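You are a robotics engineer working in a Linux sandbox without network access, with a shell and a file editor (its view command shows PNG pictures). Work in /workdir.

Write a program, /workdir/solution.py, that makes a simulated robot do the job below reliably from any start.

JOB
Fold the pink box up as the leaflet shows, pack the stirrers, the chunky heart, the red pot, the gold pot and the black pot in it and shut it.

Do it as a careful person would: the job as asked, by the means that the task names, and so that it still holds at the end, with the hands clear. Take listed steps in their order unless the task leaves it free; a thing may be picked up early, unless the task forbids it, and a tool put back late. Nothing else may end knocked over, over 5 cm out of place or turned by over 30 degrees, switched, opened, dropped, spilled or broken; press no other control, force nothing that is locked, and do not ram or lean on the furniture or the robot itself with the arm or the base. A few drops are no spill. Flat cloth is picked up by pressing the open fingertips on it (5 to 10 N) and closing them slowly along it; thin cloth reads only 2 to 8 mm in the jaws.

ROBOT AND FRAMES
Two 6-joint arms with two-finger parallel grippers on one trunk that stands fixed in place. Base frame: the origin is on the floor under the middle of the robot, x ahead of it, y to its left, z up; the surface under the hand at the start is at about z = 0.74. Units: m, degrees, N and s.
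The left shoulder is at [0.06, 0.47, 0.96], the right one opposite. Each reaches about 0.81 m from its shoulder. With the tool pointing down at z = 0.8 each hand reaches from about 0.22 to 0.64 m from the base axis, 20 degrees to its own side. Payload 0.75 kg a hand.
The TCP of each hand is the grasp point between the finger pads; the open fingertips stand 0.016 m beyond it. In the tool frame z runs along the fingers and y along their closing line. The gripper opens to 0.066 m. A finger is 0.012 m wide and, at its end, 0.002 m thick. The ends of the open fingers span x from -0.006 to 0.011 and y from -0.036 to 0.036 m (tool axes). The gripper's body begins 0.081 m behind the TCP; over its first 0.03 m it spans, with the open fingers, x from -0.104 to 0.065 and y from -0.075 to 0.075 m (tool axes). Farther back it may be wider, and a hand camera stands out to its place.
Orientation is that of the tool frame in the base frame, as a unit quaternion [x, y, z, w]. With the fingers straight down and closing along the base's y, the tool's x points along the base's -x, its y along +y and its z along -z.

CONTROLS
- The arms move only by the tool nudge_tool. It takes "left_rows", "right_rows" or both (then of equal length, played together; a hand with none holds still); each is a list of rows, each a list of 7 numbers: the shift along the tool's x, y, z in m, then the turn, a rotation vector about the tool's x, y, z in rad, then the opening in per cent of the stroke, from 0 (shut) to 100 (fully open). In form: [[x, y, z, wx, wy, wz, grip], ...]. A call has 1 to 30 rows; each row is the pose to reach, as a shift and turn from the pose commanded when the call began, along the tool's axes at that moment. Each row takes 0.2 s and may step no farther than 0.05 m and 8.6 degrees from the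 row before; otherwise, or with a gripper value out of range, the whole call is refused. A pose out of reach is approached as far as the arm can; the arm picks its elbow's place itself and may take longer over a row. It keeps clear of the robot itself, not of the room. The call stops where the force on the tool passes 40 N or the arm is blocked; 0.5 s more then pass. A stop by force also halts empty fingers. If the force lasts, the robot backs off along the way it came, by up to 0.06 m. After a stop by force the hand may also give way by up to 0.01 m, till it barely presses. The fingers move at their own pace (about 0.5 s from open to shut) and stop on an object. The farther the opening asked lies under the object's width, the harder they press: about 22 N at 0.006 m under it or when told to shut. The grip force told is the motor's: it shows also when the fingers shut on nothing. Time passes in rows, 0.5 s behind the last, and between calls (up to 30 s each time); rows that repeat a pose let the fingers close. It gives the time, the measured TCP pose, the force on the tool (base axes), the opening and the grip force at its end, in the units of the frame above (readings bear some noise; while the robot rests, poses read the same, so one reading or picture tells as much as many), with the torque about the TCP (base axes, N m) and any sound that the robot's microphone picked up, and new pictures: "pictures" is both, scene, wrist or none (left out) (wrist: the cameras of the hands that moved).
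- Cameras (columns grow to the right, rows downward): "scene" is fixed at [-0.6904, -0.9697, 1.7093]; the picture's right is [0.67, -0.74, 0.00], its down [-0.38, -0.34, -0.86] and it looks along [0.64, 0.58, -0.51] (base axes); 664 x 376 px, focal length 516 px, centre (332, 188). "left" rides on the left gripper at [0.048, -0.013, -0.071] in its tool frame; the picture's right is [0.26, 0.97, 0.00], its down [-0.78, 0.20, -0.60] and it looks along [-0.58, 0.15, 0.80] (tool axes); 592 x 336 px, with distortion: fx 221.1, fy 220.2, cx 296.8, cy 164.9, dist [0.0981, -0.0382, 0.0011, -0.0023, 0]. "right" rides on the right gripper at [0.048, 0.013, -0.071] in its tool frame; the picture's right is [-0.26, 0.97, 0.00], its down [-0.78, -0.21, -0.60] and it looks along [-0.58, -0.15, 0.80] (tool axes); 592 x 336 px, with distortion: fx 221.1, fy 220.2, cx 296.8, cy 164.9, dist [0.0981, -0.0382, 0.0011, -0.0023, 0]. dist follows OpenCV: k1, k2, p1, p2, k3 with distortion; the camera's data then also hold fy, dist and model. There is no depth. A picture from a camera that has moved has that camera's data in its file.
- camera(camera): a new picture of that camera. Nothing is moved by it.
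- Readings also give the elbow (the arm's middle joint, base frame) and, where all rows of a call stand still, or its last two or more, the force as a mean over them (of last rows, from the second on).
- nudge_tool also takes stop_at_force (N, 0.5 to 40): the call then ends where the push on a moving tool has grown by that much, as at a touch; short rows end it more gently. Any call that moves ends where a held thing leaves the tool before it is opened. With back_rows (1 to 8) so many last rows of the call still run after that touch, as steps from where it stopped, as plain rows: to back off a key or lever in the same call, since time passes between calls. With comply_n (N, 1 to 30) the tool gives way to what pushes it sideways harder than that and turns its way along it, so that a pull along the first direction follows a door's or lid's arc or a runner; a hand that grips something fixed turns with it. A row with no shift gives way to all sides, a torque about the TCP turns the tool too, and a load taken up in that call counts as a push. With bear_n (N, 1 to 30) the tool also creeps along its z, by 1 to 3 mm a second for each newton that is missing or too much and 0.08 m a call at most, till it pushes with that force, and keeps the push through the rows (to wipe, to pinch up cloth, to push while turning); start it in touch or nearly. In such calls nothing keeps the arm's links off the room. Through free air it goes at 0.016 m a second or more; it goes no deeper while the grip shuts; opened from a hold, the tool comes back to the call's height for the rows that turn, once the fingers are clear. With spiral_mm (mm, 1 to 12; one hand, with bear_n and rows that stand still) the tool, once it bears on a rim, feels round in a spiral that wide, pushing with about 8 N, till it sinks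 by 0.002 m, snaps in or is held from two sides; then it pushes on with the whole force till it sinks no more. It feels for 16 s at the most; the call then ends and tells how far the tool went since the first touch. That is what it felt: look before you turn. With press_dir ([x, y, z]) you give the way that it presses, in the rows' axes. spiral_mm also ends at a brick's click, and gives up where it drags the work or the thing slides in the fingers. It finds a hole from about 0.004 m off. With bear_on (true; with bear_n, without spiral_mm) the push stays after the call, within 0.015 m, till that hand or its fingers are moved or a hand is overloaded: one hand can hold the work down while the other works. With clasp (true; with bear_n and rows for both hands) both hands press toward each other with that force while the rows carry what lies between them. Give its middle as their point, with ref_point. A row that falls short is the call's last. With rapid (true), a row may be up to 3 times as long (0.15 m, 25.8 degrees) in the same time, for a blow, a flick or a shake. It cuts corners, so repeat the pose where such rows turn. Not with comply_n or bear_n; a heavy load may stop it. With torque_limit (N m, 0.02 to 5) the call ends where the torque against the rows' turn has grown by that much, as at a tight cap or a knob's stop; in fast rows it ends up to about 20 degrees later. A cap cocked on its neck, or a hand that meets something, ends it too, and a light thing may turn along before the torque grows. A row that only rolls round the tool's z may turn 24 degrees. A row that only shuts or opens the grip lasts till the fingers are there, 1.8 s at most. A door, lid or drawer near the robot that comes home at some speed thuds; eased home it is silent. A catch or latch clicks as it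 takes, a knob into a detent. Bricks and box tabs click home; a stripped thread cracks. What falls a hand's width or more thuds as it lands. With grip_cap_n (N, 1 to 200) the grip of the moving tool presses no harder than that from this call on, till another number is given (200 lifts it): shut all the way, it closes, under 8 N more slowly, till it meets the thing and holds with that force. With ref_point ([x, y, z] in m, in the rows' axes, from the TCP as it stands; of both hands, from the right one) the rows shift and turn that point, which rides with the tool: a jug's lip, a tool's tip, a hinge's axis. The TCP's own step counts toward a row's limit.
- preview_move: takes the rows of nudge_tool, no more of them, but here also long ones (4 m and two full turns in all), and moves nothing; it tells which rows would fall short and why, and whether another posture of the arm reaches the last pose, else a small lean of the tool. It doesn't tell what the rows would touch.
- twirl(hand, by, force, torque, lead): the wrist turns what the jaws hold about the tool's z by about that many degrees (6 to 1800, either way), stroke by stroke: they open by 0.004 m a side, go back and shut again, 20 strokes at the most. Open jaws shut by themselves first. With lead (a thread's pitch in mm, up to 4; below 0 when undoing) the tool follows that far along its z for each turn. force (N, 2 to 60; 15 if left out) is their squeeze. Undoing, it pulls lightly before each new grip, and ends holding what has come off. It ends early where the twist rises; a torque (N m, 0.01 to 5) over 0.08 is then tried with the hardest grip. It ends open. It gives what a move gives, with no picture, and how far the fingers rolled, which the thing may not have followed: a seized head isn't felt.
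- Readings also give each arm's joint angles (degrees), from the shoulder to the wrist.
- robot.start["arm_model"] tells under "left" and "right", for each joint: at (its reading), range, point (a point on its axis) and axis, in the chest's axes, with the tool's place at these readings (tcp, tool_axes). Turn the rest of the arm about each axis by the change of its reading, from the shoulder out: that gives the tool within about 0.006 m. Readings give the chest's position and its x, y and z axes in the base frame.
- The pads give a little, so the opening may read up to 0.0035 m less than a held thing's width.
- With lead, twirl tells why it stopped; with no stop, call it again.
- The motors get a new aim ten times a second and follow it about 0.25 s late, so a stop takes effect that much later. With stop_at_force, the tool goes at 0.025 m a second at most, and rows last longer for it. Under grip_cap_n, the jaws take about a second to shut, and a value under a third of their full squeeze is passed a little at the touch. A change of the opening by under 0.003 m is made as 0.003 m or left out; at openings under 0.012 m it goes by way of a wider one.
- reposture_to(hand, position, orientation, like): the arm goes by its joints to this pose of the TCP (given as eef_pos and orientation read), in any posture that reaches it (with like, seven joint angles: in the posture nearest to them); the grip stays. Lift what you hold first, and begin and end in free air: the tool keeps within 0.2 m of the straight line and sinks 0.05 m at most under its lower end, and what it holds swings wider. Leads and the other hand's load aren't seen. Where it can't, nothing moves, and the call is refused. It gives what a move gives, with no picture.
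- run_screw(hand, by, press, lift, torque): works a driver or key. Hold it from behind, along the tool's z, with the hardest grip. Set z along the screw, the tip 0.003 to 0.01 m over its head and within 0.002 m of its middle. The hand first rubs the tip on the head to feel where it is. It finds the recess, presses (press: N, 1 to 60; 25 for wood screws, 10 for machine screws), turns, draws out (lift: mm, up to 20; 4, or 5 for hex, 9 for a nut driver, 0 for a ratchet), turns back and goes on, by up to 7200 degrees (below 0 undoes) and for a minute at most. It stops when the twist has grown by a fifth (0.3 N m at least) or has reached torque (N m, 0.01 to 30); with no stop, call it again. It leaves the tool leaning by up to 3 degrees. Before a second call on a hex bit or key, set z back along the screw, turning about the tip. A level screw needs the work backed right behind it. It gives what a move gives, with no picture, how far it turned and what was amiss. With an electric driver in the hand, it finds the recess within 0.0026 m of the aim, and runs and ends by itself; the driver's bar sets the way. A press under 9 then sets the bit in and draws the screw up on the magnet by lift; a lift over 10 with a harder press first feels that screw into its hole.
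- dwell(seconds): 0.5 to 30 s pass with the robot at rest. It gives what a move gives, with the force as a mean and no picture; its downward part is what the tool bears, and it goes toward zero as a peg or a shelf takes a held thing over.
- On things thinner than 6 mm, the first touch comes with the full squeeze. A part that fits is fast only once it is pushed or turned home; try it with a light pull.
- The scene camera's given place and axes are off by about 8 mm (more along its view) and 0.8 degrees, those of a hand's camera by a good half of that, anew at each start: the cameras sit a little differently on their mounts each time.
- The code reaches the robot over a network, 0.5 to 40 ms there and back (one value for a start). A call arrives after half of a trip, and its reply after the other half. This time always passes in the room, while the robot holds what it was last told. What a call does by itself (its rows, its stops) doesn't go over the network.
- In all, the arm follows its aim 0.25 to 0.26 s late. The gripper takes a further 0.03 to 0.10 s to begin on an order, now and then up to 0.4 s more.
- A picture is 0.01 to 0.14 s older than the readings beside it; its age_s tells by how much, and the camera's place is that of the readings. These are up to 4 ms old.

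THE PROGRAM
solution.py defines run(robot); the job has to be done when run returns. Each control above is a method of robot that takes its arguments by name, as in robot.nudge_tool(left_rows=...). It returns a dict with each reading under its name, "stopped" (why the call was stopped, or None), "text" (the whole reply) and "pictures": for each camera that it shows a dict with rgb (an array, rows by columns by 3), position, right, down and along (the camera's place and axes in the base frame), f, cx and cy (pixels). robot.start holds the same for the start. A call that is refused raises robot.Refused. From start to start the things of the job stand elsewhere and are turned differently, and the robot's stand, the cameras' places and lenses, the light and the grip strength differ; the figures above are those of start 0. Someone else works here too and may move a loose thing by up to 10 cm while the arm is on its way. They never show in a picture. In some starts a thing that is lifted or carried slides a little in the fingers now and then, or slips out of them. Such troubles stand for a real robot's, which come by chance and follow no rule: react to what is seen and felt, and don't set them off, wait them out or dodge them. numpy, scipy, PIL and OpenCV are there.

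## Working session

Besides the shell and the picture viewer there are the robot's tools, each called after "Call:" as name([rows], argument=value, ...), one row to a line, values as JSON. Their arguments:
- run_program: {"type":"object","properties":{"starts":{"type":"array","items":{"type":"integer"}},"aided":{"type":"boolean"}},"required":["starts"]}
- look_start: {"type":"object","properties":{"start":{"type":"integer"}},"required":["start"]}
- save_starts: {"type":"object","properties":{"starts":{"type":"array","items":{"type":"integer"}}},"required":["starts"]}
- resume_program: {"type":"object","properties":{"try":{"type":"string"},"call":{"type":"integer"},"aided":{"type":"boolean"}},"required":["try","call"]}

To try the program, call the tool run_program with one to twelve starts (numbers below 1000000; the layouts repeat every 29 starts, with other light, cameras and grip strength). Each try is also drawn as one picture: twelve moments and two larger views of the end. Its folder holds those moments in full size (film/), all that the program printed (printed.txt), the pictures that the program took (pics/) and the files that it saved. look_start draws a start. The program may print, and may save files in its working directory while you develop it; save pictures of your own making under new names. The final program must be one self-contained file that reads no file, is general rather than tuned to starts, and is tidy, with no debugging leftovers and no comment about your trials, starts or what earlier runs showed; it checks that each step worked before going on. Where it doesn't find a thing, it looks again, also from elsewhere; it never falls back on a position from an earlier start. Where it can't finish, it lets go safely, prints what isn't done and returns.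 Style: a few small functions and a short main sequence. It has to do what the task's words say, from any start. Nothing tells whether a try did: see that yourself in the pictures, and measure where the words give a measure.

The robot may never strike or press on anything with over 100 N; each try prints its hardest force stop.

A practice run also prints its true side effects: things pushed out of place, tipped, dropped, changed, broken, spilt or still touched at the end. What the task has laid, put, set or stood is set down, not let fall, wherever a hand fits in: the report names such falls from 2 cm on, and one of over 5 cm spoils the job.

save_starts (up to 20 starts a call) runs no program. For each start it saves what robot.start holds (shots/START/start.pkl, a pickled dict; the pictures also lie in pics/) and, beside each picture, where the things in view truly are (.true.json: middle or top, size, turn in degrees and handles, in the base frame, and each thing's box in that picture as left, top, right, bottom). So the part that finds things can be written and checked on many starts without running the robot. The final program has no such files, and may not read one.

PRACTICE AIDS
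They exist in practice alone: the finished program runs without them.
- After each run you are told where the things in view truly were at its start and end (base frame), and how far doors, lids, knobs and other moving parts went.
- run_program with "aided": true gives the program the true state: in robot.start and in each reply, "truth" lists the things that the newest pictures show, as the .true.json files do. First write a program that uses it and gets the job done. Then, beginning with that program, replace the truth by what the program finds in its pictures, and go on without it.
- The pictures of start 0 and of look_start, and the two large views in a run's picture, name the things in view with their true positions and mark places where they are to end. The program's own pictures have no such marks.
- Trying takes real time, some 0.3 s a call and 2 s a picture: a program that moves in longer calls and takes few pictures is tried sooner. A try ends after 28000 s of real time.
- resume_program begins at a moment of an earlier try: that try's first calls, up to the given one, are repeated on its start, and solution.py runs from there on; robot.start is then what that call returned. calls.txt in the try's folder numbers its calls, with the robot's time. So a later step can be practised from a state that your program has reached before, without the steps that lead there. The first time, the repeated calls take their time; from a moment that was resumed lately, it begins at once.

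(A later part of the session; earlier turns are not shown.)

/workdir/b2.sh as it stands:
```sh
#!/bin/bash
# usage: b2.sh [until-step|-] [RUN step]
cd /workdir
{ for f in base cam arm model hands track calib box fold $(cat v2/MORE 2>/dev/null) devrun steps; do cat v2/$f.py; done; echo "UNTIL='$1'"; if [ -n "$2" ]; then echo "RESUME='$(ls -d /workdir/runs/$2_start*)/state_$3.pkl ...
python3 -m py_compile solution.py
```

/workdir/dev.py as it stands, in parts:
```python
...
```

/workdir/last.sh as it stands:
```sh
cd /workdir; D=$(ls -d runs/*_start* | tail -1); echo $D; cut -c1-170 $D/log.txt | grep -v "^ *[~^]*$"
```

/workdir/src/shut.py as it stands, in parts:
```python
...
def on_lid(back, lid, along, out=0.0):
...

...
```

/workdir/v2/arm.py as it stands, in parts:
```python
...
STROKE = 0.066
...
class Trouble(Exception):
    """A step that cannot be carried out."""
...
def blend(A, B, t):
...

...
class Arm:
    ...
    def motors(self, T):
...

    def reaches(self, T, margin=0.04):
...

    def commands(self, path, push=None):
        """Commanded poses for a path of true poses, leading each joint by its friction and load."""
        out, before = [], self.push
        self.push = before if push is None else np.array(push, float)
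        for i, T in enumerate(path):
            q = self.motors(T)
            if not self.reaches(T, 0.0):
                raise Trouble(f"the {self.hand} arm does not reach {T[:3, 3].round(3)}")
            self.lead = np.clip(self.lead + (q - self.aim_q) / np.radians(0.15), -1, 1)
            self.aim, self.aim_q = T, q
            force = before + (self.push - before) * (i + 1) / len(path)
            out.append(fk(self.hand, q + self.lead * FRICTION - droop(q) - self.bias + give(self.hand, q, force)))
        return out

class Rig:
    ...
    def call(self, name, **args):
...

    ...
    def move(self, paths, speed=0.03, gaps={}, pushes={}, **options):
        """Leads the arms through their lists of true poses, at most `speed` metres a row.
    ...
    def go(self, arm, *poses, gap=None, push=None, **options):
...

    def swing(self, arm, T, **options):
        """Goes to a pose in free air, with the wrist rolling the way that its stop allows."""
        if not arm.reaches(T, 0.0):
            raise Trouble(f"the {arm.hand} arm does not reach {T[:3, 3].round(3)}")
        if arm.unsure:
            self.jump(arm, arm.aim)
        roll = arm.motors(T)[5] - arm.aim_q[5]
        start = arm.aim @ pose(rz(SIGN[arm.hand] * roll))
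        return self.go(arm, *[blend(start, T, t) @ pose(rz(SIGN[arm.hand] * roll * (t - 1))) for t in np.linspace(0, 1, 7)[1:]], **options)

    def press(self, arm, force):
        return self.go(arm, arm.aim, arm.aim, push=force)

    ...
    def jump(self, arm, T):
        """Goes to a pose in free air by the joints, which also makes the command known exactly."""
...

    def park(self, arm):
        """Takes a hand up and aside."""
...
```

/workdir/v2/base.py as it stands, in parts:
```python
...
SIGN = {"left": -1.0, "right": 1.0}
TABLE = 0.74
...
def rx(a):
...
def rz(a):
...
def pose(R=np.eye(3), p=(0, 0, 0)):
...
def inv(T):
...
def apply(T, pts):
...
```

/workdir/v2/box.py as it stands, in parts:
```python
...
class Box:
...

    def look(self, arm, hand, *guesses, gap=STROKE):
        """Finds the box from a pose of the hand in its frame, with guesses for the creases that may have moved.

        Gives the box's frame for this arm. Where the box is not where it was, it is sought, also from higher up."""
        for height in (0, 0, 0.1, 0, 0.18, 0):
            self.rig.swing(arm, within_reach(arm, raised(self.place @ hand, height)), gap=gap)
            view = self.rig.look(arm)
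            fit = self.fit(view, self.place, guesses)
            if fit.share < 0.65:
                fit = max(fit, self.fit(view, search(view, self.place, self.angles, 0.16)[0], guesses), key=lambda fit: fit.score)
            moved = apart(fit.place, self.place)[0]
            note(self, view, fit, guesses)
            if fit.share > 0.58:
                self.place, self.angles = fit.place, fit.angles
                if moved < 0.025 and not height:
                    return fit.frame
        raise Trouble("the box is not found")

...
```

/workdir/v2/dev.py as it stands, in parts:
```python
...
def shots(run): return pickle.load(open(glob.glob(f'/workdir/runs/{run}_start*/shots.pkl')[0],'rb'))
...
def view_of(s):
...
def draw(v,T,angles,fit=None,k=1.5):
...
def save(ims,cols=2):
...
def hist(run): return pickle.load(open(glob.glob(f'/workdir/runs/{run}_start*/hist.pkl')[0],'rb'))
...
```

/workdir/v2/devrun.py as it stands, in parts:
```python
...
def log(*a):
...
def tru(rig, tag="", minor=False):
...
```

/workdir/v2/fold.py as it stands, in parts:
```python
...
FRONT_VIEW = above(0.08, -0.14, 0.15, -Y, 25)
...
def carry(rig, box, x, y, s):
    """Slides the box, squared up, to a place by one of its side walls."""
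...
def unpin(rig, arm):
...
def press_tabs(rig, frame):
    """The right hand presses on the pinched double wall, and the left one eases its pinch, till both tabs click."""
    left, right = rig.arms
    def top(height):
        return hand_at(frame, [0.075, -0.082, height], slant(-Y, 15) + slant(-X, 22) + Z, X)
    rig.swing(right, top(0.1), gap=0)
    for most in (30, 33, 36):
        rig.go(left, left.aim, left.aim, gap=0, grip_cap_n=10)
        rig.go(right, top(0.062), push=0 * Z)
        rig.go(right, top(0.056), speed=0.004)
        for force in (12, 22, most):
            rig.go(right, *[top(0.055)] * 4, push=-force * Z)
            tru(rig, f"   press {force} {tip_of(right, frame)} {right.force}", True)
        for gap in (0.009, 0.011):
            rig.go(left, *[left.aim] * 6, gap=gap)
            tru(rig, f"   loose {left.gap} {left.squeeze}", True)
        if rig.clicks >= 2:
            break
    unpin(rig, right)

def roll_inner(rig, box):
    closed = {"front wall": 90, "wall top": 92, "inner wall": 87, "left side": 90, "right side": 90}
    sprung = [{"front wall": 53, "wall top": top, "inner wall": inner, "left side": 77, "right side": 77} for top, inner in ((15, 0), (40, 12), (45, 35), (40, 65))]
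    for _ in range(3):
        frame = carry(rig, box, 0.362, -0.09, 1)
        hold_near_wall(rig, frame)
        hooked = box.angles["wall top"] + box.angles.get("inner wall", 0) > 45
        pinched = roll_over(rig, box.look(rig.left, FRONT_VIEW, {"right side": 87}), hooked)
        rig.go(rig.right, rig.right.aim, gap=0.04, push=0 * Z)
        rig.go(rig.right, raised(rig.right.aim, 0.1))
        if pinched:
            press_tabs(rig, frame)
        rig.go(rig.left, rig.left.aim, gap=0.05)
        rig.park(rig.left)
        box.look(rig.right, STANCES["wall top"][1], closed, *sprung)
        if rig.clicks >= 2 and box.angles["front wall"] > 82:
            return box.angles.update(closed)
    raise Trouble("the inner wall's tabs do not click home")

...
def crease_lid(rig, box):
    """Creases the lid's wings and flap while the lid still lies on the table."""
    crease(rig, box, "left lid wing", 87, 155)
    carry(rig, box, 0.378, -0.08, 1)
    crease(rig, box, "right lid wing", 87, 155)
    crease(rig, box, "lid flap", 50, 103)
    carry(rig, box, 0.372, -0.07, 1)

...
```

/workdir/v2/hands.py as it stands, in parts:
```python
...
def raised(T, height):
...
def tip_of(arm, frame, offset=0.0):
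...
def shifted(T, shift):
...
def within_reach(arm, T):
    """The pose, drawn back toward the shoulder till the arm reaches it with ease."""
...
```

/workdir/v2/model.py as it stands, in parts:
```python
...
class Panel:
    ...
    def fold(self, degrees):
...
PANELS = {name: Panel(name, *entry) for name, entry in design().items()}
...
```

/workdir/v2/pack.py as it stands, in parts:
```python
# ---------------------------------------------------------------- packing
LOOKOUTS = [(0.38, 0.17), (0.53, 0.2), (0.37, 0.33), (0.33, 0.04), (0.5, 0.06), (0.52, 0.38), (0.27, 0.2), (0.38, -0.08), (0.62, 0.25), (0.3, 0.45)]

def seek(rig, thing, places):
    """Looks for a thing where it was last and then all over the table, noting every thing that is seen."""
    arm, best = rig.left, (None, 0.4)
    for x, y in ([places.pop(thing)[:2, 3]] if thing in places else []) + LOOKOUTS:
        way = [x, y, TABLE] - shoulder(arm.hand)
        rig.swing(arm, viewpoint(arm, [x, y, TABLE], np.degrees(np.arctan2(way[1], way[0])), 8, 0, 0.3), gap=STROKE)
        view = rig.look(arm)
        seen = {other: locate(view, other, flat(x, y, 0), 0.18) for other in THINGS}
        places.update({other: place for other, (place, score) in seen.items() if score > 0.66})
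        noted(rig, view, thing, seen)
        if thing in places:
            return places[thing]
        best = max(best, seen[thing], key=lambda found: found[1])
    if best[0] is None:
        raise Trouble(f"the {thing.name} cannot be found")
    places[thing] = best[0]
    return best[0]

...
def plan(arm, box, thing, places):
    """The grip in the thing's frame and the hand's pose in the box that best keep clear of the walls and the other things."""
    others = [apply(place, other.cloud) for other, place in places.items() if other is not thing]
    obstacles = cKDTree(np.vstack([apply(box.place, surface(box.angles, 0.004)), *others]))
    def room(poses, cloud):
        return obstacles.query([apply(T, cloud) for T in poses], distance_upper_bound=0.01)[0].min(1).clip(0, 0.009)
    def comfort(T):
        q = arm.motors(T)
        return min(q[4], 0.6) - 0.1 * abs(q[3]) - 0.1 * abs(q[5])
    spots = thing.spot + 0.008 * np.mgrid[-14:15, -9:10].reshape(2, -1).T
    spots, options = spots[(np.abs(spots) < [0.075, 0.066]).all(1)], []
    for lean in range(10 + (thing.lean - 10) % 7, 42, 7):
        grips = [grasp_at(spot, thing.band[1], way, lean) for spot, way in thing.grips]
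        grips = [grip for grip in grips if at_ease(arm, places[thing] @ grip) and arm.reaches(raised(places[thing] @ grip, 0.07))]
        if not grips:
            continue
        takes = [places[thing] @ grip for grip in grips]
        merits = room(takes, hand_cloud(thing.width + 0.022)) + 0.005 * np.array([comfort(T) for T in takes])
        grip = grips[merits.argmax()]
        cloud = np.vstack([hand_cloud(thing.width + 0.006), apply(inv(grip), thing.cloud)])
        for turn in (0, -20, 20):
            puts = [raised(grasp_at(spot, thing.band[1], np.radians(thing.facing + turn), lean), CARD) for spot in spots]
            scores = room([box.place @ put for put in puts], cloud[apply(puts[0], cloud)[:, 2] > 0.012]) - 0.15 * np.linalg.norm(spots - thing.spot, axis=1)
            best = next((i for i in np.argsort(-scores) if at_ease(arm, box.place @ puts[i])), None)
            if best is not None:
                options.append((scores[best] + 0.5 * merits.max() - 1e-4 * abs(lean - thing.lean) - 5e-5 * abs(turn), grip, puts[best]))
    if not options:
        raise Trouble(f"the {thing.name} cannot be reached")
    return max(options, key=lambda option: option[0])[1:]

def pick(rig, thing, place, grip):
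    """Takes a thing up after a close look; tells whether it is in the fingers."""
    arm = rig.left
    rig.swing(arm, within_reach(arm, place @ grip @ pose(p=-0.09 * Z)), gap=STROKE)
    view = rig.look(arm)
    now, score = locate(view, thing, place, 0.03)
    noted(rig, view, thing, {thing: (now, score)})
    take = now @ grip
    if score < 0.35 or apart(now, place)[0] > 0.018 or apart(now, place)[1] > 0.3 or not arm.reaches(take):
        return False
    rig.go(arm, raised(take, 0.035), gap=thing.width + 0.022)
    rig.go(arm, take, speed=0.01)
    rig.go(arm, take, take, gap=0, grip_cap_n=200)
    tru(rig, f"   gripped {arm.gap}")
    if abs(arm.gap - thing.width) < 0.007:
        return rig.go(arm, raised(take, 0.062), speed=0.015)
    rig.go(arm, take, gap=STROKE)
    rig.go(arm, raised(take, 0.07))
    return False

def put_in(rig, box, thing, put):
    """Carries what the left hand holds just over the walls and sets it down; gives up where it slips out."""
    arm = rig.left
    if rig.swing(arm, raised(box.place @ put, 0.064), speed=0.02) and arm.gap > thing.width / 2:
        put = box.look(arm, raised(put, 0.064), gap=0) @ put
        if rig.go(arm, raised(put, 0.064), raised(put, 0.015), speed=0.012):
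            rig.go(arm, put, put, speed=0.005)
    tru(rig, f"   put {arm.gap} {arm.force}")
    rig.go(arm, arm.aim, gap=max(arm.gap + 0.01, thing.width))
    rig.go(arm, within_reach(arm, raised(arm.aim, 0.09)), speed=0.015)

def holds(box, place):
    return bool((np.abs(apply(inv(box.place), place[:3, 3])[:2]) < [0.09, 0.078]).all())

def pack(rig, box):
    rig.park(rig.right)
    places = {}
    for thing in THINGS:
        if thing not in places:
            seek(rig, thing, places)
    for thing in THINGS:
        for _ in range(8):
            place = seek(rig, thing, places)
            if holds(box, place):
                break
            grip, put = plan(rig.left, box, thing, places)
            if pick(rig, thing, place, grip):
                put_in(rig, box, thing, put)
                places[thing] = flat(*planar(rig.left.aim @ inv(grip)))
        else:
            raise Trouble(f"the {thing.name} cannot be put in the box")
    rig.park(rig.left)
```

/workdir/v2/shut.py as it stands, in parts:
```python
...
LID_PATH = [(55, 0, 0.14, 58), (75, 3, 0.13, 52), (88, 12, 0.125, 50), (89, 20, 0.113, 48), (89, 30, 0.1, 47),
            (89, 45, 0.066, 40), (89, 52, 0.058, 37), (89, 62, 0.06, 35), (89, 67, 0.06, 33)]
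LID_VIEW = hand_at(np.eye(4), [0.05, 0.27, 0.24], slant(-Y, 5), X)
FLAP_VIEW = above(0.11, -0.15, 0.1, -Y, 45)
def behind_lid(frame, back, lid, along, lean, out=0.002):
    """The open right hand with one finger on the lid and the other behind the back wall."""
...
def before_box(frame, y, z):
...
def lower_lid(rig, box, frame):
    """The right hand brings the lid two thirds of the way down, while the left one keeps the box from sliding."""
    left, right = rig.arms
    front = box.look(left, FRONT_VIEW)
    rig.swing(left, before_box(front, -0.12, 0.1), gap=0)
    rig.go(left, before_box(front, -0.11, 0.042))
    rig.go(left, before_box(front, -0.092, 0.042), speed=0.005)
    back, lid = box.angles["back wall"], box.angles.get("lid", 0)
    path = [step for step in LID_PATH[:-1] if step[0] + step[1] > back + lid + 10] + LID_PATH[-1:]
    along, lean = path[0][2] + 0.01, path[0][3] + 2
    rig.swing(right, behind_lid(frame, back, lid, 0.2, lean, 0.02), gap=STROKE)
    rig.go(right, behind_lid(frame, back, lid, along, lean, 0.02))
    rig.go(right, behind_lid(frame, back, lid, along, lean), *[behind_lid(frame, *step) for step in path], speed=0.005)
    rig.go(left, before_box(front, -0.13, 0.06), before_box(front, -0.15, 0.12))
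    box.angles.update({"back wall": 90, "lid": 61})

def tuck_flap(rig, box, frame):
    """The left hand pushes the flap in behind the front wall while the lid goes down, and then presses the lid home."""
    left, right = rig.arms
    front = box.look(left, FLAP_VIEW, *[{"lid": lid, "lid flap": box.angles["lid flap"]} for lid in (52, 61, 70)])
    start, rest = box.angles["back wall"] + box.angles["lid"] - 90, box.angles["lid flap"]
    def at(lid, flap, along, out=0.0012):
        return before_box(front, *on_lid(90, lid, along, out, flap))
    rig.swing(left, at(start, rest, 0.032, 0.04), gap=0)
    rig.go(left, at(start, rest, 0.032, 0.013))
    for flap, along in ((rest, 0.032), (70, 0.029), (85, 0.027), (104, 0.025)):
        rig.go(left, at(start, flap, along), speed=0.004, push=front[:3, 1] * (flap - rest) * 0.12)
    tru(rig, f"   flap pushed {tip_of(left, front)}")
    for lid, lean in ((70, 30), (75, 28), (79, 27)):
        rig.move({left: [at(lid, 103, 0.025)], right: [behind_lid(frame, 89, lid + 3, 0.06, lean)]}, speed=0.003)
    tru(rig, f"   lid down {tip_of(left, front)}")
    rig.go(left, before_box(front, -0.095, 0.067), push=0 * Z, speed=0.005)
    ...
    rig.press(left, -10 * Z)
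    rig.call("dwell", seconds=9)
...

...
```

Call:
resume_program(try="064_start3", call=509, aided=true)

```text
start 3: the program ran to its end; ended at 1092 s after 33 calls; force stops 0; side effects: kit sticks is still touched; kit sticks does not stay where it was left; picture: runs/065_start3/film.png
truly, at the start (base frame, m): pink box middle [0.4, -0.047, 0.741], turned 162.0 degrees; stirrers middle [0.488, 0.292, 0.748], turned -86.0 degrees; pink box inside top [0.4, -0.048, 0.743], turned 162.0 degrees; chunky heart middle [0.306, 0.36, 0.749], turned -64.0 degrees; red pot middle [0.431, 0.301, 0.755], turned -57.0 degrees; gold pot middle [0.351, 0.206, 0.755], turned 49.0 degrees; black pot middle [0.558, 0.278, 0.755], turned 60.0 degrees; pink box right side middle [0.284, -0.01, 0.741], turned to 0.0 degrees (shut 90.0, open 0.0); pink box right front ear middle [0.318, 0.097, 0.741], turned to -0.0 degrees (shut 90.0, open 0.0); pink box right back ear middle [0.25, -0.116, 0.741], turned to 0.0 degrees (shut 90.0, open 0.0); pink box front wall middle [0.434, 0.06, 0.741], turned to -0.0 degrees (shut 90.0, open 0.0); pink box back wall middle [0.366, -0.154, 0.741], turned to -0.0 degrees (shut 90.0, open 0.0); pink box wall top middle [0.443, 0.088, 0.741], turned to -0.0 degrees (shut 90.0, open 0.0); pink box inner wall middle [0.451, 0.115, 0.741], turned to -0.0 degrees (shut 90.0, open 0.0); pink box right lid wing middle [0.226, -0.225, 0.741], turned to 0.0 degrees (shut 90.0, open 0.0); pink box left side middle [0.517, -0.084, 0.741], turned to 0.0 degrees (shut 90.0, open 0.0)
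truly, at the end (base frame, m): pink box middle [0.361, -0.101, 0.741], turned -176.0 degrees; stirrers middle [0.319, -0.062, 0.816], turned 75.0 degrees; chunky heart middle [0.306, 0.36, 0.749], turned -64.0 degrees; gold pot middle [0.351, 0.206, 0.755], turned 49.0 degrees; black pot middle [0.558, 0.278, 0.755], turned 60.0 degrees; pink box wall top middle [0.356, -0.018, 0.793], turned to 83.4 degrees (shut 90.0, open 0.0); pink box right front ear middle [0.288, -0.022, 0.768], turned to 89.6 degrees (shut 90.0, open 0.0); pink box inner wall middle [0.356, -0.021, 0.768], turned to 95.7 degrees (shut 90.0, open 0.0); pink box right side middle [0.264, -0.107, 0.767], turned to 88.9 degrees (shut 90.0, open 0.0); pink box right back ear middle [0.298, -0.189, 0.768], turned to 87.6 degrees (shut 90.0, open 0.0); pink box lid flap middle [0.377, -0.358, 0.89], turned to 58.4 degrees (shut 90.0, open 0.0); pink box left side middle [0.458, -0.095, 0.767], turned to 88.9 degrees (shut 90.0, open 0.0); pink box right lid wing middle [0.28, -0.29, 0.838], turned to 90.1 degrees (shut 90.0, open 0.0); pink box back wall middle [0.367, -0.208, 0.757], turned to 36.9 degrees (shut 90.0, open 0.0); pink box left back ear middle [0.434, -0.182, 0.768], turned to 85.7 degrees (shut 90.0, open 0.0); pink box lid middle [0.373, -0.294, 0.82], turned to -0.6 degrees (shut 90.0, open 0.0)
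truly, parts that move: pink box right side turns from 90 (shut) to 0 (open) degrees: 0 at the start, 0 to 89.6 on the way, 88.9 at the end; pink box right front ear turns from 90 (shut) to 0 (open) degrees: -0 at the start, -0 to 100 on the way, 89.6 at the end; pink box right back ear turns from 90 (shut) to 0 (open) degrees: 0 at the start, 0 to 89.5 on the way, 87.6 at the end; pink box front wall turns from 90 (shut) to 0 (open) degrees: -0 at the start, -0 to 91 on the way, 89.5 at the end; pink box back wall turns from 90 (shut) to 0 (open) degrees: -0 at the start, -0.2 to 37.1 on the way, 36.9 at the end; pink box wall top turns from 90 (shut) to 0 (open) degrees: -0 at the start, -0 to 84.4 on the way, 83.4 at the end; pink box inner wall turns from 90 (shut) to 0 (open) degrees: -0 at the start, -0 to 121.5 on the way, 95.7 at the end; pink box right lid wing turns from 90 (shut) to 0 (open) degrees: 0 at the start, 0 to 163.3 on the way, 90.1 at the end
put, 0.064), gap=0) @ put
          ~~~~~~~~^^^^^^^^^^^^^^^^^^^^^^^^^^^^^^^^
  File "solution.py", line 707, in look
    raise Trouble("the box is not found")
<run_path>.Trouble: the box is not found
```

```bash
cd /workdir && ./last.sh
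```

```text
runs/065_start3
== SNAP pack 509
[514] #0 stir 0.66 [492 291] (([ 4, -1]), 0)
[516] #1 chun 0.36 [481 319] (([175, -41]), 0)
[518] #2 chun 0.41 [486 260] (([ 180, -100]), 0)
[520] #3 chun 0.91 [312 359] (([ 6, -1]), 0)
[522] #4 stir 0.81 [493 290] (([ 5, -2]), 0)
[524] #5 stir 0.71 [495 289] (([ 7, -3]), 0)
[527]    gripped 0.019  
[532] #6l 0.32 [365 -76 183] [ 4 25 -1] WT:92/83 IW:87/96 RLW:97/90
[534] #7l 0.33 [365 -77 183] [ 4 24 -1] WT:92/83 IW:87/96 RLW:97/90
[536] #8l 0.00 [535 109 211] [174 210  27] WT:92/83 IW:87/96 RLW:97/90
[538] #9l 0.31 [366 -74 183] [ 5 27 -1] WT:92/83 IW:87/96 RLW:97/90
[540] #10l 0.00 [527  77 230] [166 178  46] WT:92/83 IW:87/96 RLW:97/90
[542] #11l 0.30 [366 -73 183] [ 5 28 -1] WT:92/83 IW:87/96 RLW:97/90
Traceback (most recent call last):
  File "solution.py", line 1348, in run
    step(rig, box)
  File "solution.py", line 1185, in pack
    put_in(rig, box, thing, put)
  File "solution.py", line 1162, in put_in
    put = box.look(arm, raised(put, 0.064), gap=0) @ put
  File "solution.py", line 707, in look
    raise Trouble("the box is not found")
<run_path>.Trouble: the box is not found
real 35 cpu 13
```

```bash
cd /workdir && tail -22 runs/064_start3/log.txt; cat > tmp/v5.py <<'E'
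exec(open('v2/dev.py').read())
ims=[]
for a in sys.argv[1:]:
    r,i=a.split(':'); s=shots(r)[int(i)]; v=view_of(s)
    if s['tag']=='box':
        ims.append(draw(v,inv(s['place'])@s['cam'],s['angles'],k=1))
    else: ims.append(s['pic']['rgb'][::-1,::-1])
save(ims,2)
E
python3 tmp/v5.py 064:-1 065:6 065:8 065:0 065:4 065:5
```

```text
[422] #14r 0.82 [392 -75 180] [ 4 -3  0] WT:92/84 IW:87/95 RLW:85/85
[427]    seat floor 2.9 gap 40.2/43.4 0.2  
[429]    over 155 0.0 RLW=162 
[434] #15r 0.71 [399 -74 180] [ 4 -3  0] WT:92/84 IW:87/96 RLW:98/97
[436] #16r 0.77 [399 -74 180] [ 4 -3  0] WT:92/84 IW:87/96 LF:0/0
[441]    seat floor 3.8 gap 52.4/52.6 3.5  
[448]    stroke 44 4.8 LF=56 
[453] #17r 0.75 [401 -74 180] [ 4 -3  0] WT:92/84 IW:87/96 LF:30/30
[458]    seat floor 3.8 gap 46.0/46.7 0.0  
[463]    stroke 36 0.1 LF=90 
[468] #18r 0.78 [402 -73 180] [ 5 -3  0] WT:92/84 IW:87/96 LF:46/46
[473]    seat floor 3.6 gap 55.6/58.0 0.2  
[475]    over 103 0.0 LF=101 
[480] #19r 0.74 [404 -69 181] [ 5 -3  0] WT:92/84 IW:87/96 LF:59/58
[482] #20r 0.79 [404 -67 180] [ 5 -1  0] WT:92/84 IW:87/96
[490] #21r 0.81 [376 -72 180] [ 5 -2  0] WT:92/84 IW:87/96
== SNAP raise_back 490
[492] #22r 0.82 [376 -73 180] [ 5 -4  0] WT:92/84 IW:87/96
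[502]    back held L=-3 RLW=91 
[509] #23l 0.68 [375 -71 180] [ 3 -2  0] WT:92/83 IW:87/96 RLW:97/90 BW:36/37
== SNAP end 509
real 213 cpu 30
```

View /workdir/tmp/m.png

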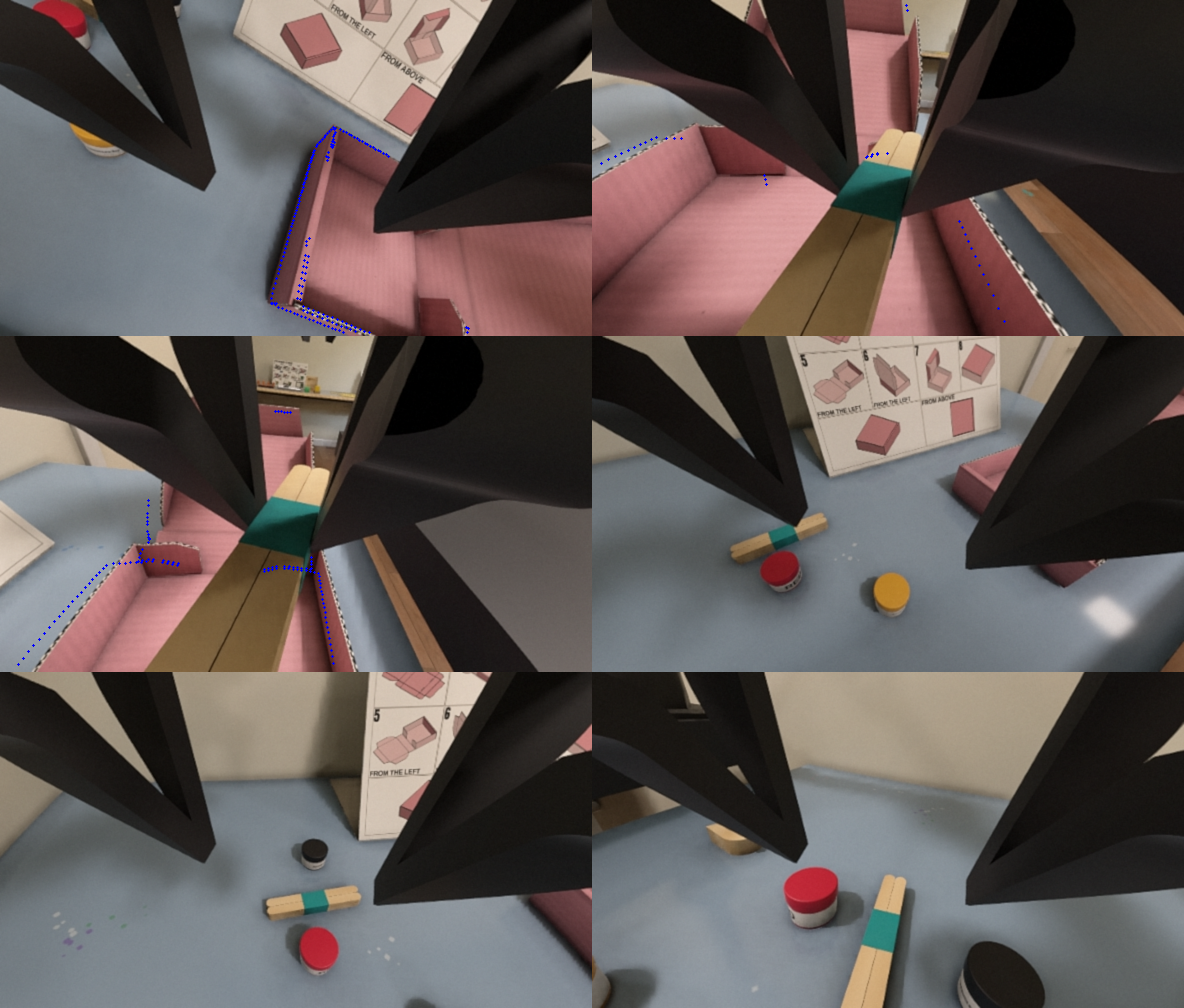

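```bash
cd /workdir && cat > tmp/h1.py <<'E'
exec(open('v2/dev.py').read())
last=None
for k,c,r in hist(sys.argv[1]):
    t={x['name']:x for x in r.get('truth') or []}; b=t.get('pink box')
    if b and (b['centre'],b['yaw'])!=last:
        last=(b['centre'],b['yaw']); print(k,c,b['centre'],b['yaw'],r.get('left_eef_pos'),r.get('right_eef_pos'))
E
python3 tmp/h1.py 065; python3 tmp/h1.py 064 | tail -3; sed -n 505,516p runs/065_start3/calls.txt | cut -c1-150
```

```text
510 reposture_to [0.372, -0.069, 0.741] -180.0 [0.2981, 0.0812, 0.9022] [0.2888, -0.1205, 0.93]
529 nudge_tool [0.361, -0.101, 0.741] -176.0 [0.3509, -0.0001, 0.8291] [0.2922, -0.2959, 1.0017]
501 nudge_tool [0.371, -0.068, 0.741] -179.0 [0.3978, -0.042, 0.7585] [0.2778, -0.1332, 0.8445]
502 dwell [0.371, -0.068, 0.741] -180.0 [0.3975, -0.0414, 0.7585] [0.2776, -0.1314, 0.8441]
506 nudge_tool [0.372, -0.069, 0.741] -180.0 [0.4, -0.043, 0.7591] [0.2897, -0.1229, 0.9298]
505 1032.2 s nudge_tool
506 1033.2 s nudge_tool
507 1034.5 s nudge_tool
508 1036.2 s nudge_tool
509 1036.2 s camera
510 1037.0 s reposture_to
511 1039.9 s nudge_tool
512 1040.6 s reposture_to
513 1043.6 s nudge_tool
514 1043.6 s camera
515 1046.1 s nudge_tool
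516 1046.1 s camera
```

```bash
cd /workdir && python3 - <<'E'
p='/workdir/v2/arm.py'; s=open(p).read()
a=s.index("    def swing("); b=s.index("    def press(")
s=s[:a]+'''    def swing(self, arm, T, **options):
        """Goes to a pose in free air."""
        if arm.unsure:
            self.jump(arm, arm.aim)
        return self.go(arm, *arm.way_to(T), **options)

'''+s[b:]
s=s.replace('''    def commands(self, path, push=None):''','''    def way_to(self, T):
        """Poses on the way to a pose, with the wrist rolling the way that its stop allows."""
        if not self.reaches(T, 0.0):
            raise Trouble(f"the {self.hand} arm does not reach {T[:3, 3].round(3)}")
        roll = SIGN[self.hand] * (self.motors(T)[5] - self.aim_q[5])
        return [blend(self.aim @ pose(rz(roll)), T, t) @ pose(rz(roll * (t - 1))) for t in np.linspace(0, 1, 9)[1:]]

    def commands(self, path, push=None):''')
open(p,'w').write(s)
p='/workdir/v2/pack.py'; s=open(p).read()
a=s.index("def put_in("); b=s.index("def holds(")
s=s[:a]+'''def put_in(rig, thing, grip, put):
    """Carries what the left hand holds just over the walls and sets it down; gives up where it slips out."""
    arm, held = rig.left, apply(inv(grip), np.c_[thing.outline, np.zeros(len(thing.outline))])
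    way = [raised(T, TABLE + CARRY - apply(T, held)[:, 2].min()) for T in arm.way_to(raised(put, CARRY))]
    if rig.go(arm, *way, speed=0.018) and rig.go(arm, raised(put, 0.015), speed=0.012):
        rig.go(arm, put, put, speed=0.005)
    tru(rig, f"   put {arm.gap} {arm.force}")
    rig.go(arm, arm.aim, gap=arm.gap + 0.008)
    rig.go(arm, within_reach(arm, raised(arm.aim, 0.09)), speed=0.015)

'''+s[b:]
s=s.replace("LOOKOUTS = [","CARRY = 0.07\nLOOKOUTS = [").replace("raised(take, 0.062)","raised(take, CARRY)").replace("raised(take, 0.07)","raised(take, CARRY)").replace("@ grip, 0.07))]","@ grip, CARRY))]")
s=s.replace("""            place = seek(rig, thing, places)
            if holds(box, place):
                break
""","""            frame = box.look(rig.left, FRONT_VIEW)
            place = seek(rig, thing, places)
            if holds(box, place):
                break
""").replace("put_in(rig, box, thing, put)","put_in(rig, thing, grip, frame @ put)")
open(p,'w').write(s)
p='/workdir/v2/box.py'; s=open(p).read()
s=s.replace(", *guesses, gap=STROKE):",", *guesses):").replace("gap=gap)","gap=STROKE)")
open(p,'w').write(s)
E
./b2.sh - 064 pack
```

```text
(no output)
```

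Call:
resume_program(try="064_start3", call=509, aided=true)

```text
start 3: the program ran to its end; ended at 1344 s after 156 calls; force stops 0; side effects: none; picture: runs/066_start3/film.png
truly, at the start (base frame, m): pink box middle [0.4, -0.047, 0.741], turned 162.0 degrees; stirrers middle [0.488, 0.292, 0.748], turned -86.0 degrees; pink box inside top [0.4, -0.048, 0.743], turned 162.0 degrees; chunky heart middle [0.306, 0.36, 0.749], turned -64.0 degrees; red pot middle [0.431, 0.301, 0.755], turned -57.0 degrees; gold pot middle [0.351, 0.206, 0.755], turned 49.0 degrees; black pot middle [0.558, 0.278, 0.755], turned 60.0 degrees; pink box right side middle [0.284, -0.01, 0.741], turned to 0.0 degrees (shut 90.0, open 0.0); pink box right front ear middle [0.318, 0.097, 0.741], turned to -0.0 degrees (shut 90.0, open 0.0); pink box right back ear middle [0.25, -0.116, 0.741], turned to 0.0 degrees (shut 90.0, open 0.0); pink box front wall middle [0.434, 0.06, 0.741], turned to -0.0 degrees (shut 90.0, open 0.0); pink box back wall middle [0.366, -0.154, 0.741], turned to -0.0 degrees (shut 90.0, open 0.0); pink box wall top middle [0.443, 0.088, 0.741], turned to -0.0 degrees (shut 90.0, open 0.0); pink box inner wall middle [0.451, 0.115, 0.741], turned to -0.0 degrees (shut 90.0, open 0.0); pink box right lid wing middle [0.226, -0.225, 0.741], turned to 0.0 degrees (shut 90.0, open 0.0); pink box left side middle [0.517, -0.084, 0.741], turned to 0.0 degrees (shut 90.0, open 0.0)
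truly, at the end (base frame, m): pink box middle [0.372, -0.069, 0.741], turned -179.0 degrees; stirrers middle [0.321, -0.062, 0.751], turned 76.0 degrees; pink box inside top [0.372, -0.07, 0.743], turned -179.0 degrees; chunky heart middle [0.414, -0.105, 0.752], turned -11.0 degrees; red pot middle [0.359, -0.118, 0.758], turned -27.0 degrees; gold pot middle [0.411, -0.025, 0.758], turned 65.0 degrees; black pot middle [0.368, -0.063, 0.758], turned 56.0 degrees; pink box wall top middle [0.37, 0.015, 0.793], turned to 80.5 degrees (shut 90.0, open 0.0); pink box front wall middle [0.37, 0.018, 0.767], turned to 89.5 degrees (shut 90.0, open 0.0); pink box inner wall middle [0.37, 0.011, 0.769], turned to 98.6 degrees (shut 90.0, open 0.0); pink box right side middle [0.275, -0.071, 0.767], turned to 89.2 degrees (shut 90.0, open 0.0); pink box lid flap middle [0.373, -0.141, 0.959], turned to 1.4 degrees (shut 90.0, open 0.0); pink box lid middle [0.374, -0.167, 0.86], turned to 54.8 degrees (shut 90.0, open 0.0); pink box right lid wing middle [0.282, -0.149, 0.858], turned to 90.1 degrees (shut 90.0, open 0.0); pink box right back ear middle [0.305, -0.154, 0.767], turned to 87.8 degrees (shut 90.0, open 0.0); pink box left side middle [0.469, -0.066, 0.767], turned to 89.2 degrees (shut 90.0, open 0.0)
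truly, parts that move: pink box right side turns from 90 (shut) to 0 (open) degrees: 0 at the start, 0 to 89.2 on the way, 89.2 at the end; pink box right front ear turns from 90 (shut) to 0 (open) degrees: -0 at the start, -0 to 90.3 on the way, 89.6 at the end; pink box right back ear turns from 90 (shut) to 0 (open) degrees: 0 at the start, 0 to 90 on the way, 87.8 at the end; pink box front wall turns from 90 (shut) to 0 (open) degrees: -0 at the start, -0 to 90.3 on the way, 89.5 at the end; pink box back wall turns from 90 (shut) to 0 (open) degrees: -0 at the start, -0 to 90.5 on the way, 88 at the end; pink box wall top turns from 90 (shut) to 0 (open) degrees: -0 at the start, -0 to 83.4 on the way, 80.5 at the end; pink box inner wall turns from 90 (shut) to 0 (open) degrees: -0 at the start, -0 to 98.6 on the way, 98.6 at the end; pink box right lid wing turns from 90 (shut) to 0 (open) degrees: 0 at the start, 0 to 90.1 on the way, 90.1 at the end
 LID_VIEW, {name: box.angles.get(name, 0) for name in ("back wall", "lid")})
  File "solution.py", line 710, in look
    raise Trouble("the box is not found")
<run_path>.Trouble: the box is not found
```

```bash
cd /workdir && ./last.sh | sed 's/WT:9[0-9]\/8[0-9] IW:8[0-9]\/9[0-9]//'
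```

```text
runs/066_start3
== SNAP pack 509
[514] #0 stir 0.68 [493 291] (([ 5, -1]), 0)
[516] #1 chun 0.37 [481 319] (([175, -41]), 0)
[518] #2 chun 0.40 [486 261] (([180, -99]), 0)
[520] #3 chun 0.92 [312 359] (([ 6, -1]), 0)
[522] #4l 0.71 [376 -71 180] [ 4 -2  0]  RLW:97/90
[524] #5 stir 0.80 [493 291] (([ 5, -1]), 0)
[526] #6 stir 0.71 [495 289] (([ 7, -3]), 0)
[529]    gripped 0.019  
[534]    put 0.019 [-3.6  7.   4.9]  
[538] #7l 0.68 [376 -71 180] [ 4 -2  0]  RLW:97/90
[540] #8 stir 0.75 [325 -66] (([ 4, -4]), 0)
[542] #9l 0.68 [376 -71 180] [ 4 -2  0]  RLW:97/90
[544] #10 chun 0.92 [311 359] (([ 5, -1]), 0)
[546] #11 chun 0.94 [311 359] (([ 5, -1]), 0)
[549]    gripped 0.0468  
[554]    put 0.0468 [-7.3  9.9  4.1]  
[558] #12l 0.67 [376 -71 180] [ 4 -2  0]  RLW:97/90
[560] #13 chun 0.87 [ 418 -111] (([ 4, -6]), 0)
[562] #14l 0.65 [376 -71 180] [ 4 -2  0]  RLW:97/90
[564] #15 red  0.92 [436 299] (([ 5, -2]), 0)
[566] #16 red  0.94 [436 300] (([ 5, -1]), 0)
[569]    gripped 0.0336  
[573]    put 0.0336 [-8.7 18.2  5.5]  
[577] #17l 0.64 [376 -71 180] [ 4 -2  0]  RLW:97/90
[579] #18 red  0.89 [ 363 -122] (([ 4, -4]), 0)
[581] #19l 0.64 [376 -71 180] [ 4 -2  0]  RLW:97/90
[583] #20 gold 0.85 [356 205] (([ 5, -1]), 0)
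[585] #21 gold 0.73 [356 204] (([ 5, -2]), 0)
[588]    gripped 0.0328  
[592]    put 0.0328 [-5.8  7.2  3.2]  
[596] #22l 0.67 [375 -71 180] [ 3 -2  0]  RLW:97/90
[598] #23 gold 0.80 [418 -31] (([ 6, -4]), 0)
[600] #24l 0.67 [376 -71 180] [ 4 -2  0]  RLW:97/90
[602] #25 blac 0.81 [563 276] (([ 5, -2]), 0)
[604] #26 blac 0.88 [563 275] (([ 5, -3]), 0)
[607]    gripped 0.0334  
[611]    put 0.0332 [-2.3  5.4  5.9]  
[615] #27l 0.66 [376 -71 180] [ 4 -2  0]  RLW:97/90
[617] #28 blac 0.84 [373 -70] (([ 5, -6]), 0)
== SNAP shut 618
[620] #29r 0.82 [376 -73 180] [ 4 -4  0]  BW:38/37 L:-1/-0
[622] #30l 0.65 [376 -71 180] [ 4 -2  0] 
[633] #31l 0.68 [377 -67 180] [ 5 -1  0] LBE:83/90 RFE:84/90  LF:59/58 L:60/61
[639]    flap pushed [-0.0034 -0.0647  0.1114] BW=88 L=65 LF=93 
[642]    lid down [-0.0065 -0.0774  0.0631] BW=90 L=74 LF=89 
[647]    lid pressed [ 0.0031 -0.0601  0.0559] L=92 LF=-29 
[653] #32l 0.76 [376 -69 181] [4 0 0] LBE:83/90 RFE:83/90  LF:55/1 BW:50/88 L:55/55
[655] #33r 0.53 [376 -79 181] [  4 -10   0] LBE:83/90 RFE:83/90  LF:55/1 BW:54/88 L:50/55
[657] #34r 0.53 [376 -80 181] [  4 -11   0] LBE:83/90 RFE:83/90  LF:55/1 BW:55/88 L:50/55
[659] #35r 0.83 [377 -80 181] [  5 -11   0] LBE:83/90 RFE:83/90  LF:52/1 BW:54/88 L:52/55
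[661] #36r 0.58 [376 -76 181] [ 4 -7  0] LBE:83/90 RFE:83/90  LF:52/1 BW:55/88 L:49/55
[663] #37r 0.77 [375 -73 181] [ 3 -4  0] LBE:83/90 RFE:83/90  LF:53/1 BW:49/88 L:54/55
[665] #38r 0.56 [376 -74 181] [ 4 -5  0] LBE:83/90 RFE:83/90  LF:53/1 BW:48/88 L:57/55
Traceback (most recent call last):
  File "solution.py", line 1352, in run
    step(rig, box)
  File "solution.py", line 1252, in shut
    frame = box.look(rig.right, LID_VIEW, {name: box.angles.get(name, 0) for name in ("back wall", "lid")})
  File "solution.py", line 710, in look
    raise Trouble("the box is not found")
<run_path>.Trouble: the box is not found
real 153 cpu 39
```

```bash
cd /workdir && python3 - <<'E'
p='/workdir/v2/shut.py'; s=open(p).read()
a=s.index("def tuck_flap(")
s=s[:a]+'''def lid_states(*states):
    return [{"back wall": back, "lid": lid, "lid flap": flap} for back, lid, flap in states]

def tuck_flap(rig, box, frame, more):
    """The left hand pushes the flap in behind the front wall while the lid goes down; tells whether it is in."""
    left, right = rig.arms
    front = box.look(left, FLAP_VIEW, *lid_states(*[(90, lid, box.angles["lid flap"]) for lid in (52, 61, 70)]))
    start, rest = box.angles["back wall"] + box.angles["lid"] - 90, box.angles["lid flap"]
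    def at(lid, flap, along, out=0.0012):
        return before_box(front, *on_lid(90, lid, along, out, flap))
    def press(lid, flap, force):
        return force * front[:3, :3] @ rx(np.radians(90 + lid + flap))[:, 2]
    rig.swing(left, at(start, rest, 0.032, 0.04), gap=0)
    rig.go(left, at(start, rest, 0.032, 0.013))
    rig.go(left, *[at(start + 1, flap, 0.032) for flap in np.linspace(rest, 85, 4)], speed=0.004, push=press(start, 85, 3))
    tru(rig, f"   flap pushed {tip_of(left, front)}")
    steps = [(start + 3, 103, 0.031, 32), (70, 112 + more, 0.03, 30), (75, 114 + more, 0.028, 28), (80, 111 + more, 0.024, 26)]
    rig.move({left: [at(*step[:3]) for step in steps], right: [behind_lid(frame, 89, lid + 4, 0.06, lean) for lid, _, _, lean in steps]},
             speed=0.005, pushes={left: press(80, 100, 5)})
    tru(rig, f"   lid down {tip_of(left, front)}")
    rig.go(left, before_box(front, -0.1, 0.07), push=0 * Z, speed=0.01)
    rig.go(left, before_box(front, -0.14, 0.11))
    box.look(left, FLAP_VIEW, *lid_states((88, 83, 92), (90, 74, 89), (88, 82, 60), (88, 88, 88)))
    y, z = on_lid(box.angles["back wall"], box.angles["lid"], PANELS["lid flap"].width, 0, box.angles["lid flap"])
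    log("flap tip", y, z)
    return y > -0.084 and z < 0.05

def press_lid(rig, box, frame):
    """The left hand presses the lid home and holds it till its creases have set."""
    rig.swing(rig.left, before_box(box.place, -0.06, 0.115), gap=0)
    rig.go(rig.left, before_box(box.place, -0.06, 0.054), speed=0.004, push=-5 * Z)
    rig.press(rig.left, -10 * Z)
    rig.call("dwell", seconds=9)
    tru(rig, f"   lid pressed {tip_of(rig.left, box.place)}")
    rig.go(rig.right, shifted(rig.right.aim, frame[:3, :3] @ [0, 0.006, 0.006]), raised(shifted(rig.right.aim, 0.02 * frame[:3, 1]), 0.16))
    unpin(rig, rig.left)

def shut(rig, box):
    for _ in range(3):
        frame = box.look(rig.right, LID_VIEW, {name: box.angles.get(name, 0) for name in ("back wall", "lid")})
        lower_lid(rig, box, frame)
        for more in (0, 6, 12):
            if tuck_flap(rig, box, frame, more):
                break
            rig.go(rig.right, behind_lid(frame, *LID_PATH[-1]), speed=0.004)
            box.angles["lid flap"] = 60
        else:
            raise Trouble("the lid's flap does not go in")
        press_lid(rig, box, frame)
        rig.park(rig.right)
        box.look(rig.left, FLAP_VIEW, *lid_states((88, 94, 85), (88, 83, 92), (88, 70, 65), (88, 55, 60), (55, 55, 60)))
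        if box.angles["back wall"] + box.angles["lid"] > 176:
            return rig.park(rig.left)
    raise Trouble("the lid does not stay shut")
'''
s=s.replace("behind_lid(frame, back, lid, 0.2, lean, 0.02), gap","behind_lid(frame, back, lid, along + 0.05, lean, 0.025), gap")
open(p,'w').write(s)
E
./b2.sh - 066 shut
```

```text
== SNAP shut 618
```

Call:
resume_program(try="066_start3", call=618, aided=true)

```text
start 3: the program ran to its end; ended at 1335 s after 37 calls; force stops 0; side effects: none; picture: runs/067_start3/film.png
truly, at the start (base frame, m): pink box middle [0.4, -0.047, 0.741], turned 162.0 degrees; stirrers middle [0.488, 0.292, 0.748], turned -86.0 degrees; pink box inside top [0.4, -0.048, 0.743], turned 162.0 degrees; chunky heart middle [0.306, 0.36, 0.749], turned -64.0 degrees; red pot middle [0.431, 0.301, 0.755], turned -57.0 degrees; gold pot middle [0.351, 0.206, 0.755], turned 49.0 degrees; black pot middle [0.558, 0.278, 0.755], turned 60.0 degrees; pink box right side middle [0.284, -0.01, 0.741], turned to 0.0 degrees (shut 90.0, open 0.0); pink box right front ear middle [0.318, 0.097, 0.741], turned to -0.0 degrees (shut 90.0, open 0.0); pink box right back ear middle [0.25, -0.116, 0.741], turned to 0.0 degrees (shut 90.0, open 0.0); pink box front wall middle [0.434, 0.06, 0.741], turned to -0.0 degrees (shut 90.0, open 0.0); pink box back wall middle [0.366, -0.154, 0.741], turned to -0.0 degrees (shut 90.0, open 0.0); pink box wall top middle [0.443, 0.088, 0.741], turned to -0.0 degrees (shut 90.0, open 0.0); pink box inner wall middle [0.451, 0.115, 0.741], turned to -0.0 degrees (shut 90.0, open 0.0); pink box right lid wing middle [0.226, -0.225, 0.741], turned to 0.0 degrees (shut 90.0, open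 0.0); pink box left side middle [0.517, -0.084, 0.741], turned to 0.0 degrees (shut 90.0, open 0.0)
truly, at the end (base frame, m): pink box middle [0.372, -0.067, 0.741], turned -180.0 degrees; pink box back wall middle [0.373, -0.155, 0.767], turned to 87.7 degrees (shut 90.0, open 0.0); pink box lid middle [0.372, -0.074, 0.789], turned to 94.6 degrees (shut 90.0, open 0.0); pink box right lid wing middle [0.28, -0.072, 0.769], turned to 90.1 degrees (shut 90.0, open 0.0); pink box wall top middle [0.372, 0.016, 0.793], turned to 80.3 degrees (shut 90.0, open 0.0); pink box right side middle [0.276, -0.067, 0.767], turned to 89.7 degrees (shut 90.0, open 0.0); pink box front wall middle [0.372, 0.02, 0.767], turned to 89.5 degrees (shut 90.0, open 0.0); pink box inner wall middle [0.372, 0.013, 0.769], turned to 98.8 degrees (shut 90.0, open 0.0); pink box left side middle [0.469, -0.067, 0.767], turned to 89.7 degrees (shut 90.0, open 0.0)
truly, parts that move: pink box right side turns from 90 (shut) to 0 (open) degrees: 0 at the start, 0 to 89.7 on the way, 89.7 at the end; pink box right front ear turns from 90 (shut) to 0 (open) degrees: -0 at the start, -0 to 89.6 on the way, 89.6 at the end; pink box right back ear turns from 90 (shut) to 0 (open) degrees: 0 at the start, 0 to 90.5 on the way, 89.8 at the end; pink box front wall turns from 90 (shut) to 0 (open) degrees: -0 at the start, -0 to 89.5 on the way, 89.5 at the end; pink box back wall turns from 90 (shut) to 0 (open) degrees: -0 at the start, -0 to 90.5 on the way, 87.7 at the end; pink box wall top turns from 90 (shut) to 0 (open) degrees: -0 at the start, -0 to 83.4 on the way, 80.3 at the end; pink box inner wall turns from 90 (shut) to 0 (open) degrees: -0 at the start, -0 to 98.8 on the way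, 98.8 at the end; pink box right lid wing turns from 90 (shut) to 0 (open) degrees: 0 at the start, 0 to 90.1 on the way, 90.1 at the end
ended
```

```bash
cd /workdir && ./last.sh | sed 's/WT:9[0-9]\/8[0-9] IW:8[0-9]\/9[0-9]//'
```

```text
runs/067_start3
== SNAP shut 618
[621] #0r 0.81 [376 -73 180] [ 4 -4  0]  BW:38/37 L:-1/-0
[624] #1l 0.67 [377 -72 180] [ 5 -3  0] 
[635] #2l 0.68 [377 -68 180] [ 5 -2  0] LBE:83/90 RFE:83/90  LF:59/58 BW:91/90 L:61/61
[638]    flap pushed [-0.0009 -0.0783  0.1031] LF=81 
[639]    lid down [-0.0011 -0.0707  0.0596] BW=87 L=83 LF=98 
[643] #3l 0.64 [376 -69 180] [ 4 -1  0] LBE:83/89 RFE:83/90  LF:95/92 BW:88/87 L:83/84
flap tip -0.07514396343044935 0.03530034140317397
[647]    lid pressed [ 0.0013 -0.0652  0.0483] L=94 LF=86 RBE=90 
[653] #4l 0.70 [377 -69 180] [ 5 -2  0] LBE:83/90 LFE:83/90 RFE:83/90  LF:92/85 BW:88/88 L:92/95
== SNAP end 655
real 41 cpu 8
```

```bash
cd /workdir && python3 - <<'E'
p='/workdir/v2/fold.py'; s=open(p).read()
s=s.replace("carry(rig, box, 0.362, -0.09, 1)","carry(rig, box, 0.376, -0.075, 1)")
s=s.replace("carry(rig, box, 0.378, -0.08, 1)","carry(rig, box, 0.386, -0.08, 1)")
s=s.replace("""        if rig.clicks >= 2:
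            break
    unpin(rig, right)""","""        if rig.clicks >= 2:
            rig.go(left, *[left.aim] * 8, gap=0.02)
            tru(rig, f"   free {right.force}", True)
            break
    unpin(rig, right)""")
s=s.replace('"left lid wing", 87, 155','"left lid wing", 87, 152').replace('"right lid wing", 87, 155','"right lid wing", 87, 152')
open(p,'w').write(s)
E
cat > sum.sh <<'E'
#!/bin/bash
for d in $(ls -d /workdir/runs/*_start* | tail -$1); do echo "--- $(basename $d): $(grep SNAP $d/log.txt | awk '{printf "%s@%s ", $3, $4}') $(tail -1 $d/log.txt)"; grep -E "^(SHORT|STOP)" $d/log.txt | cut -c1-110 | head -${2:-4}; grep -E "Trouble|Error" $d/log.txt | tail -1; done
E
chmod +x sum.sh; ./b2.sh -
```

```text
(no output)
```

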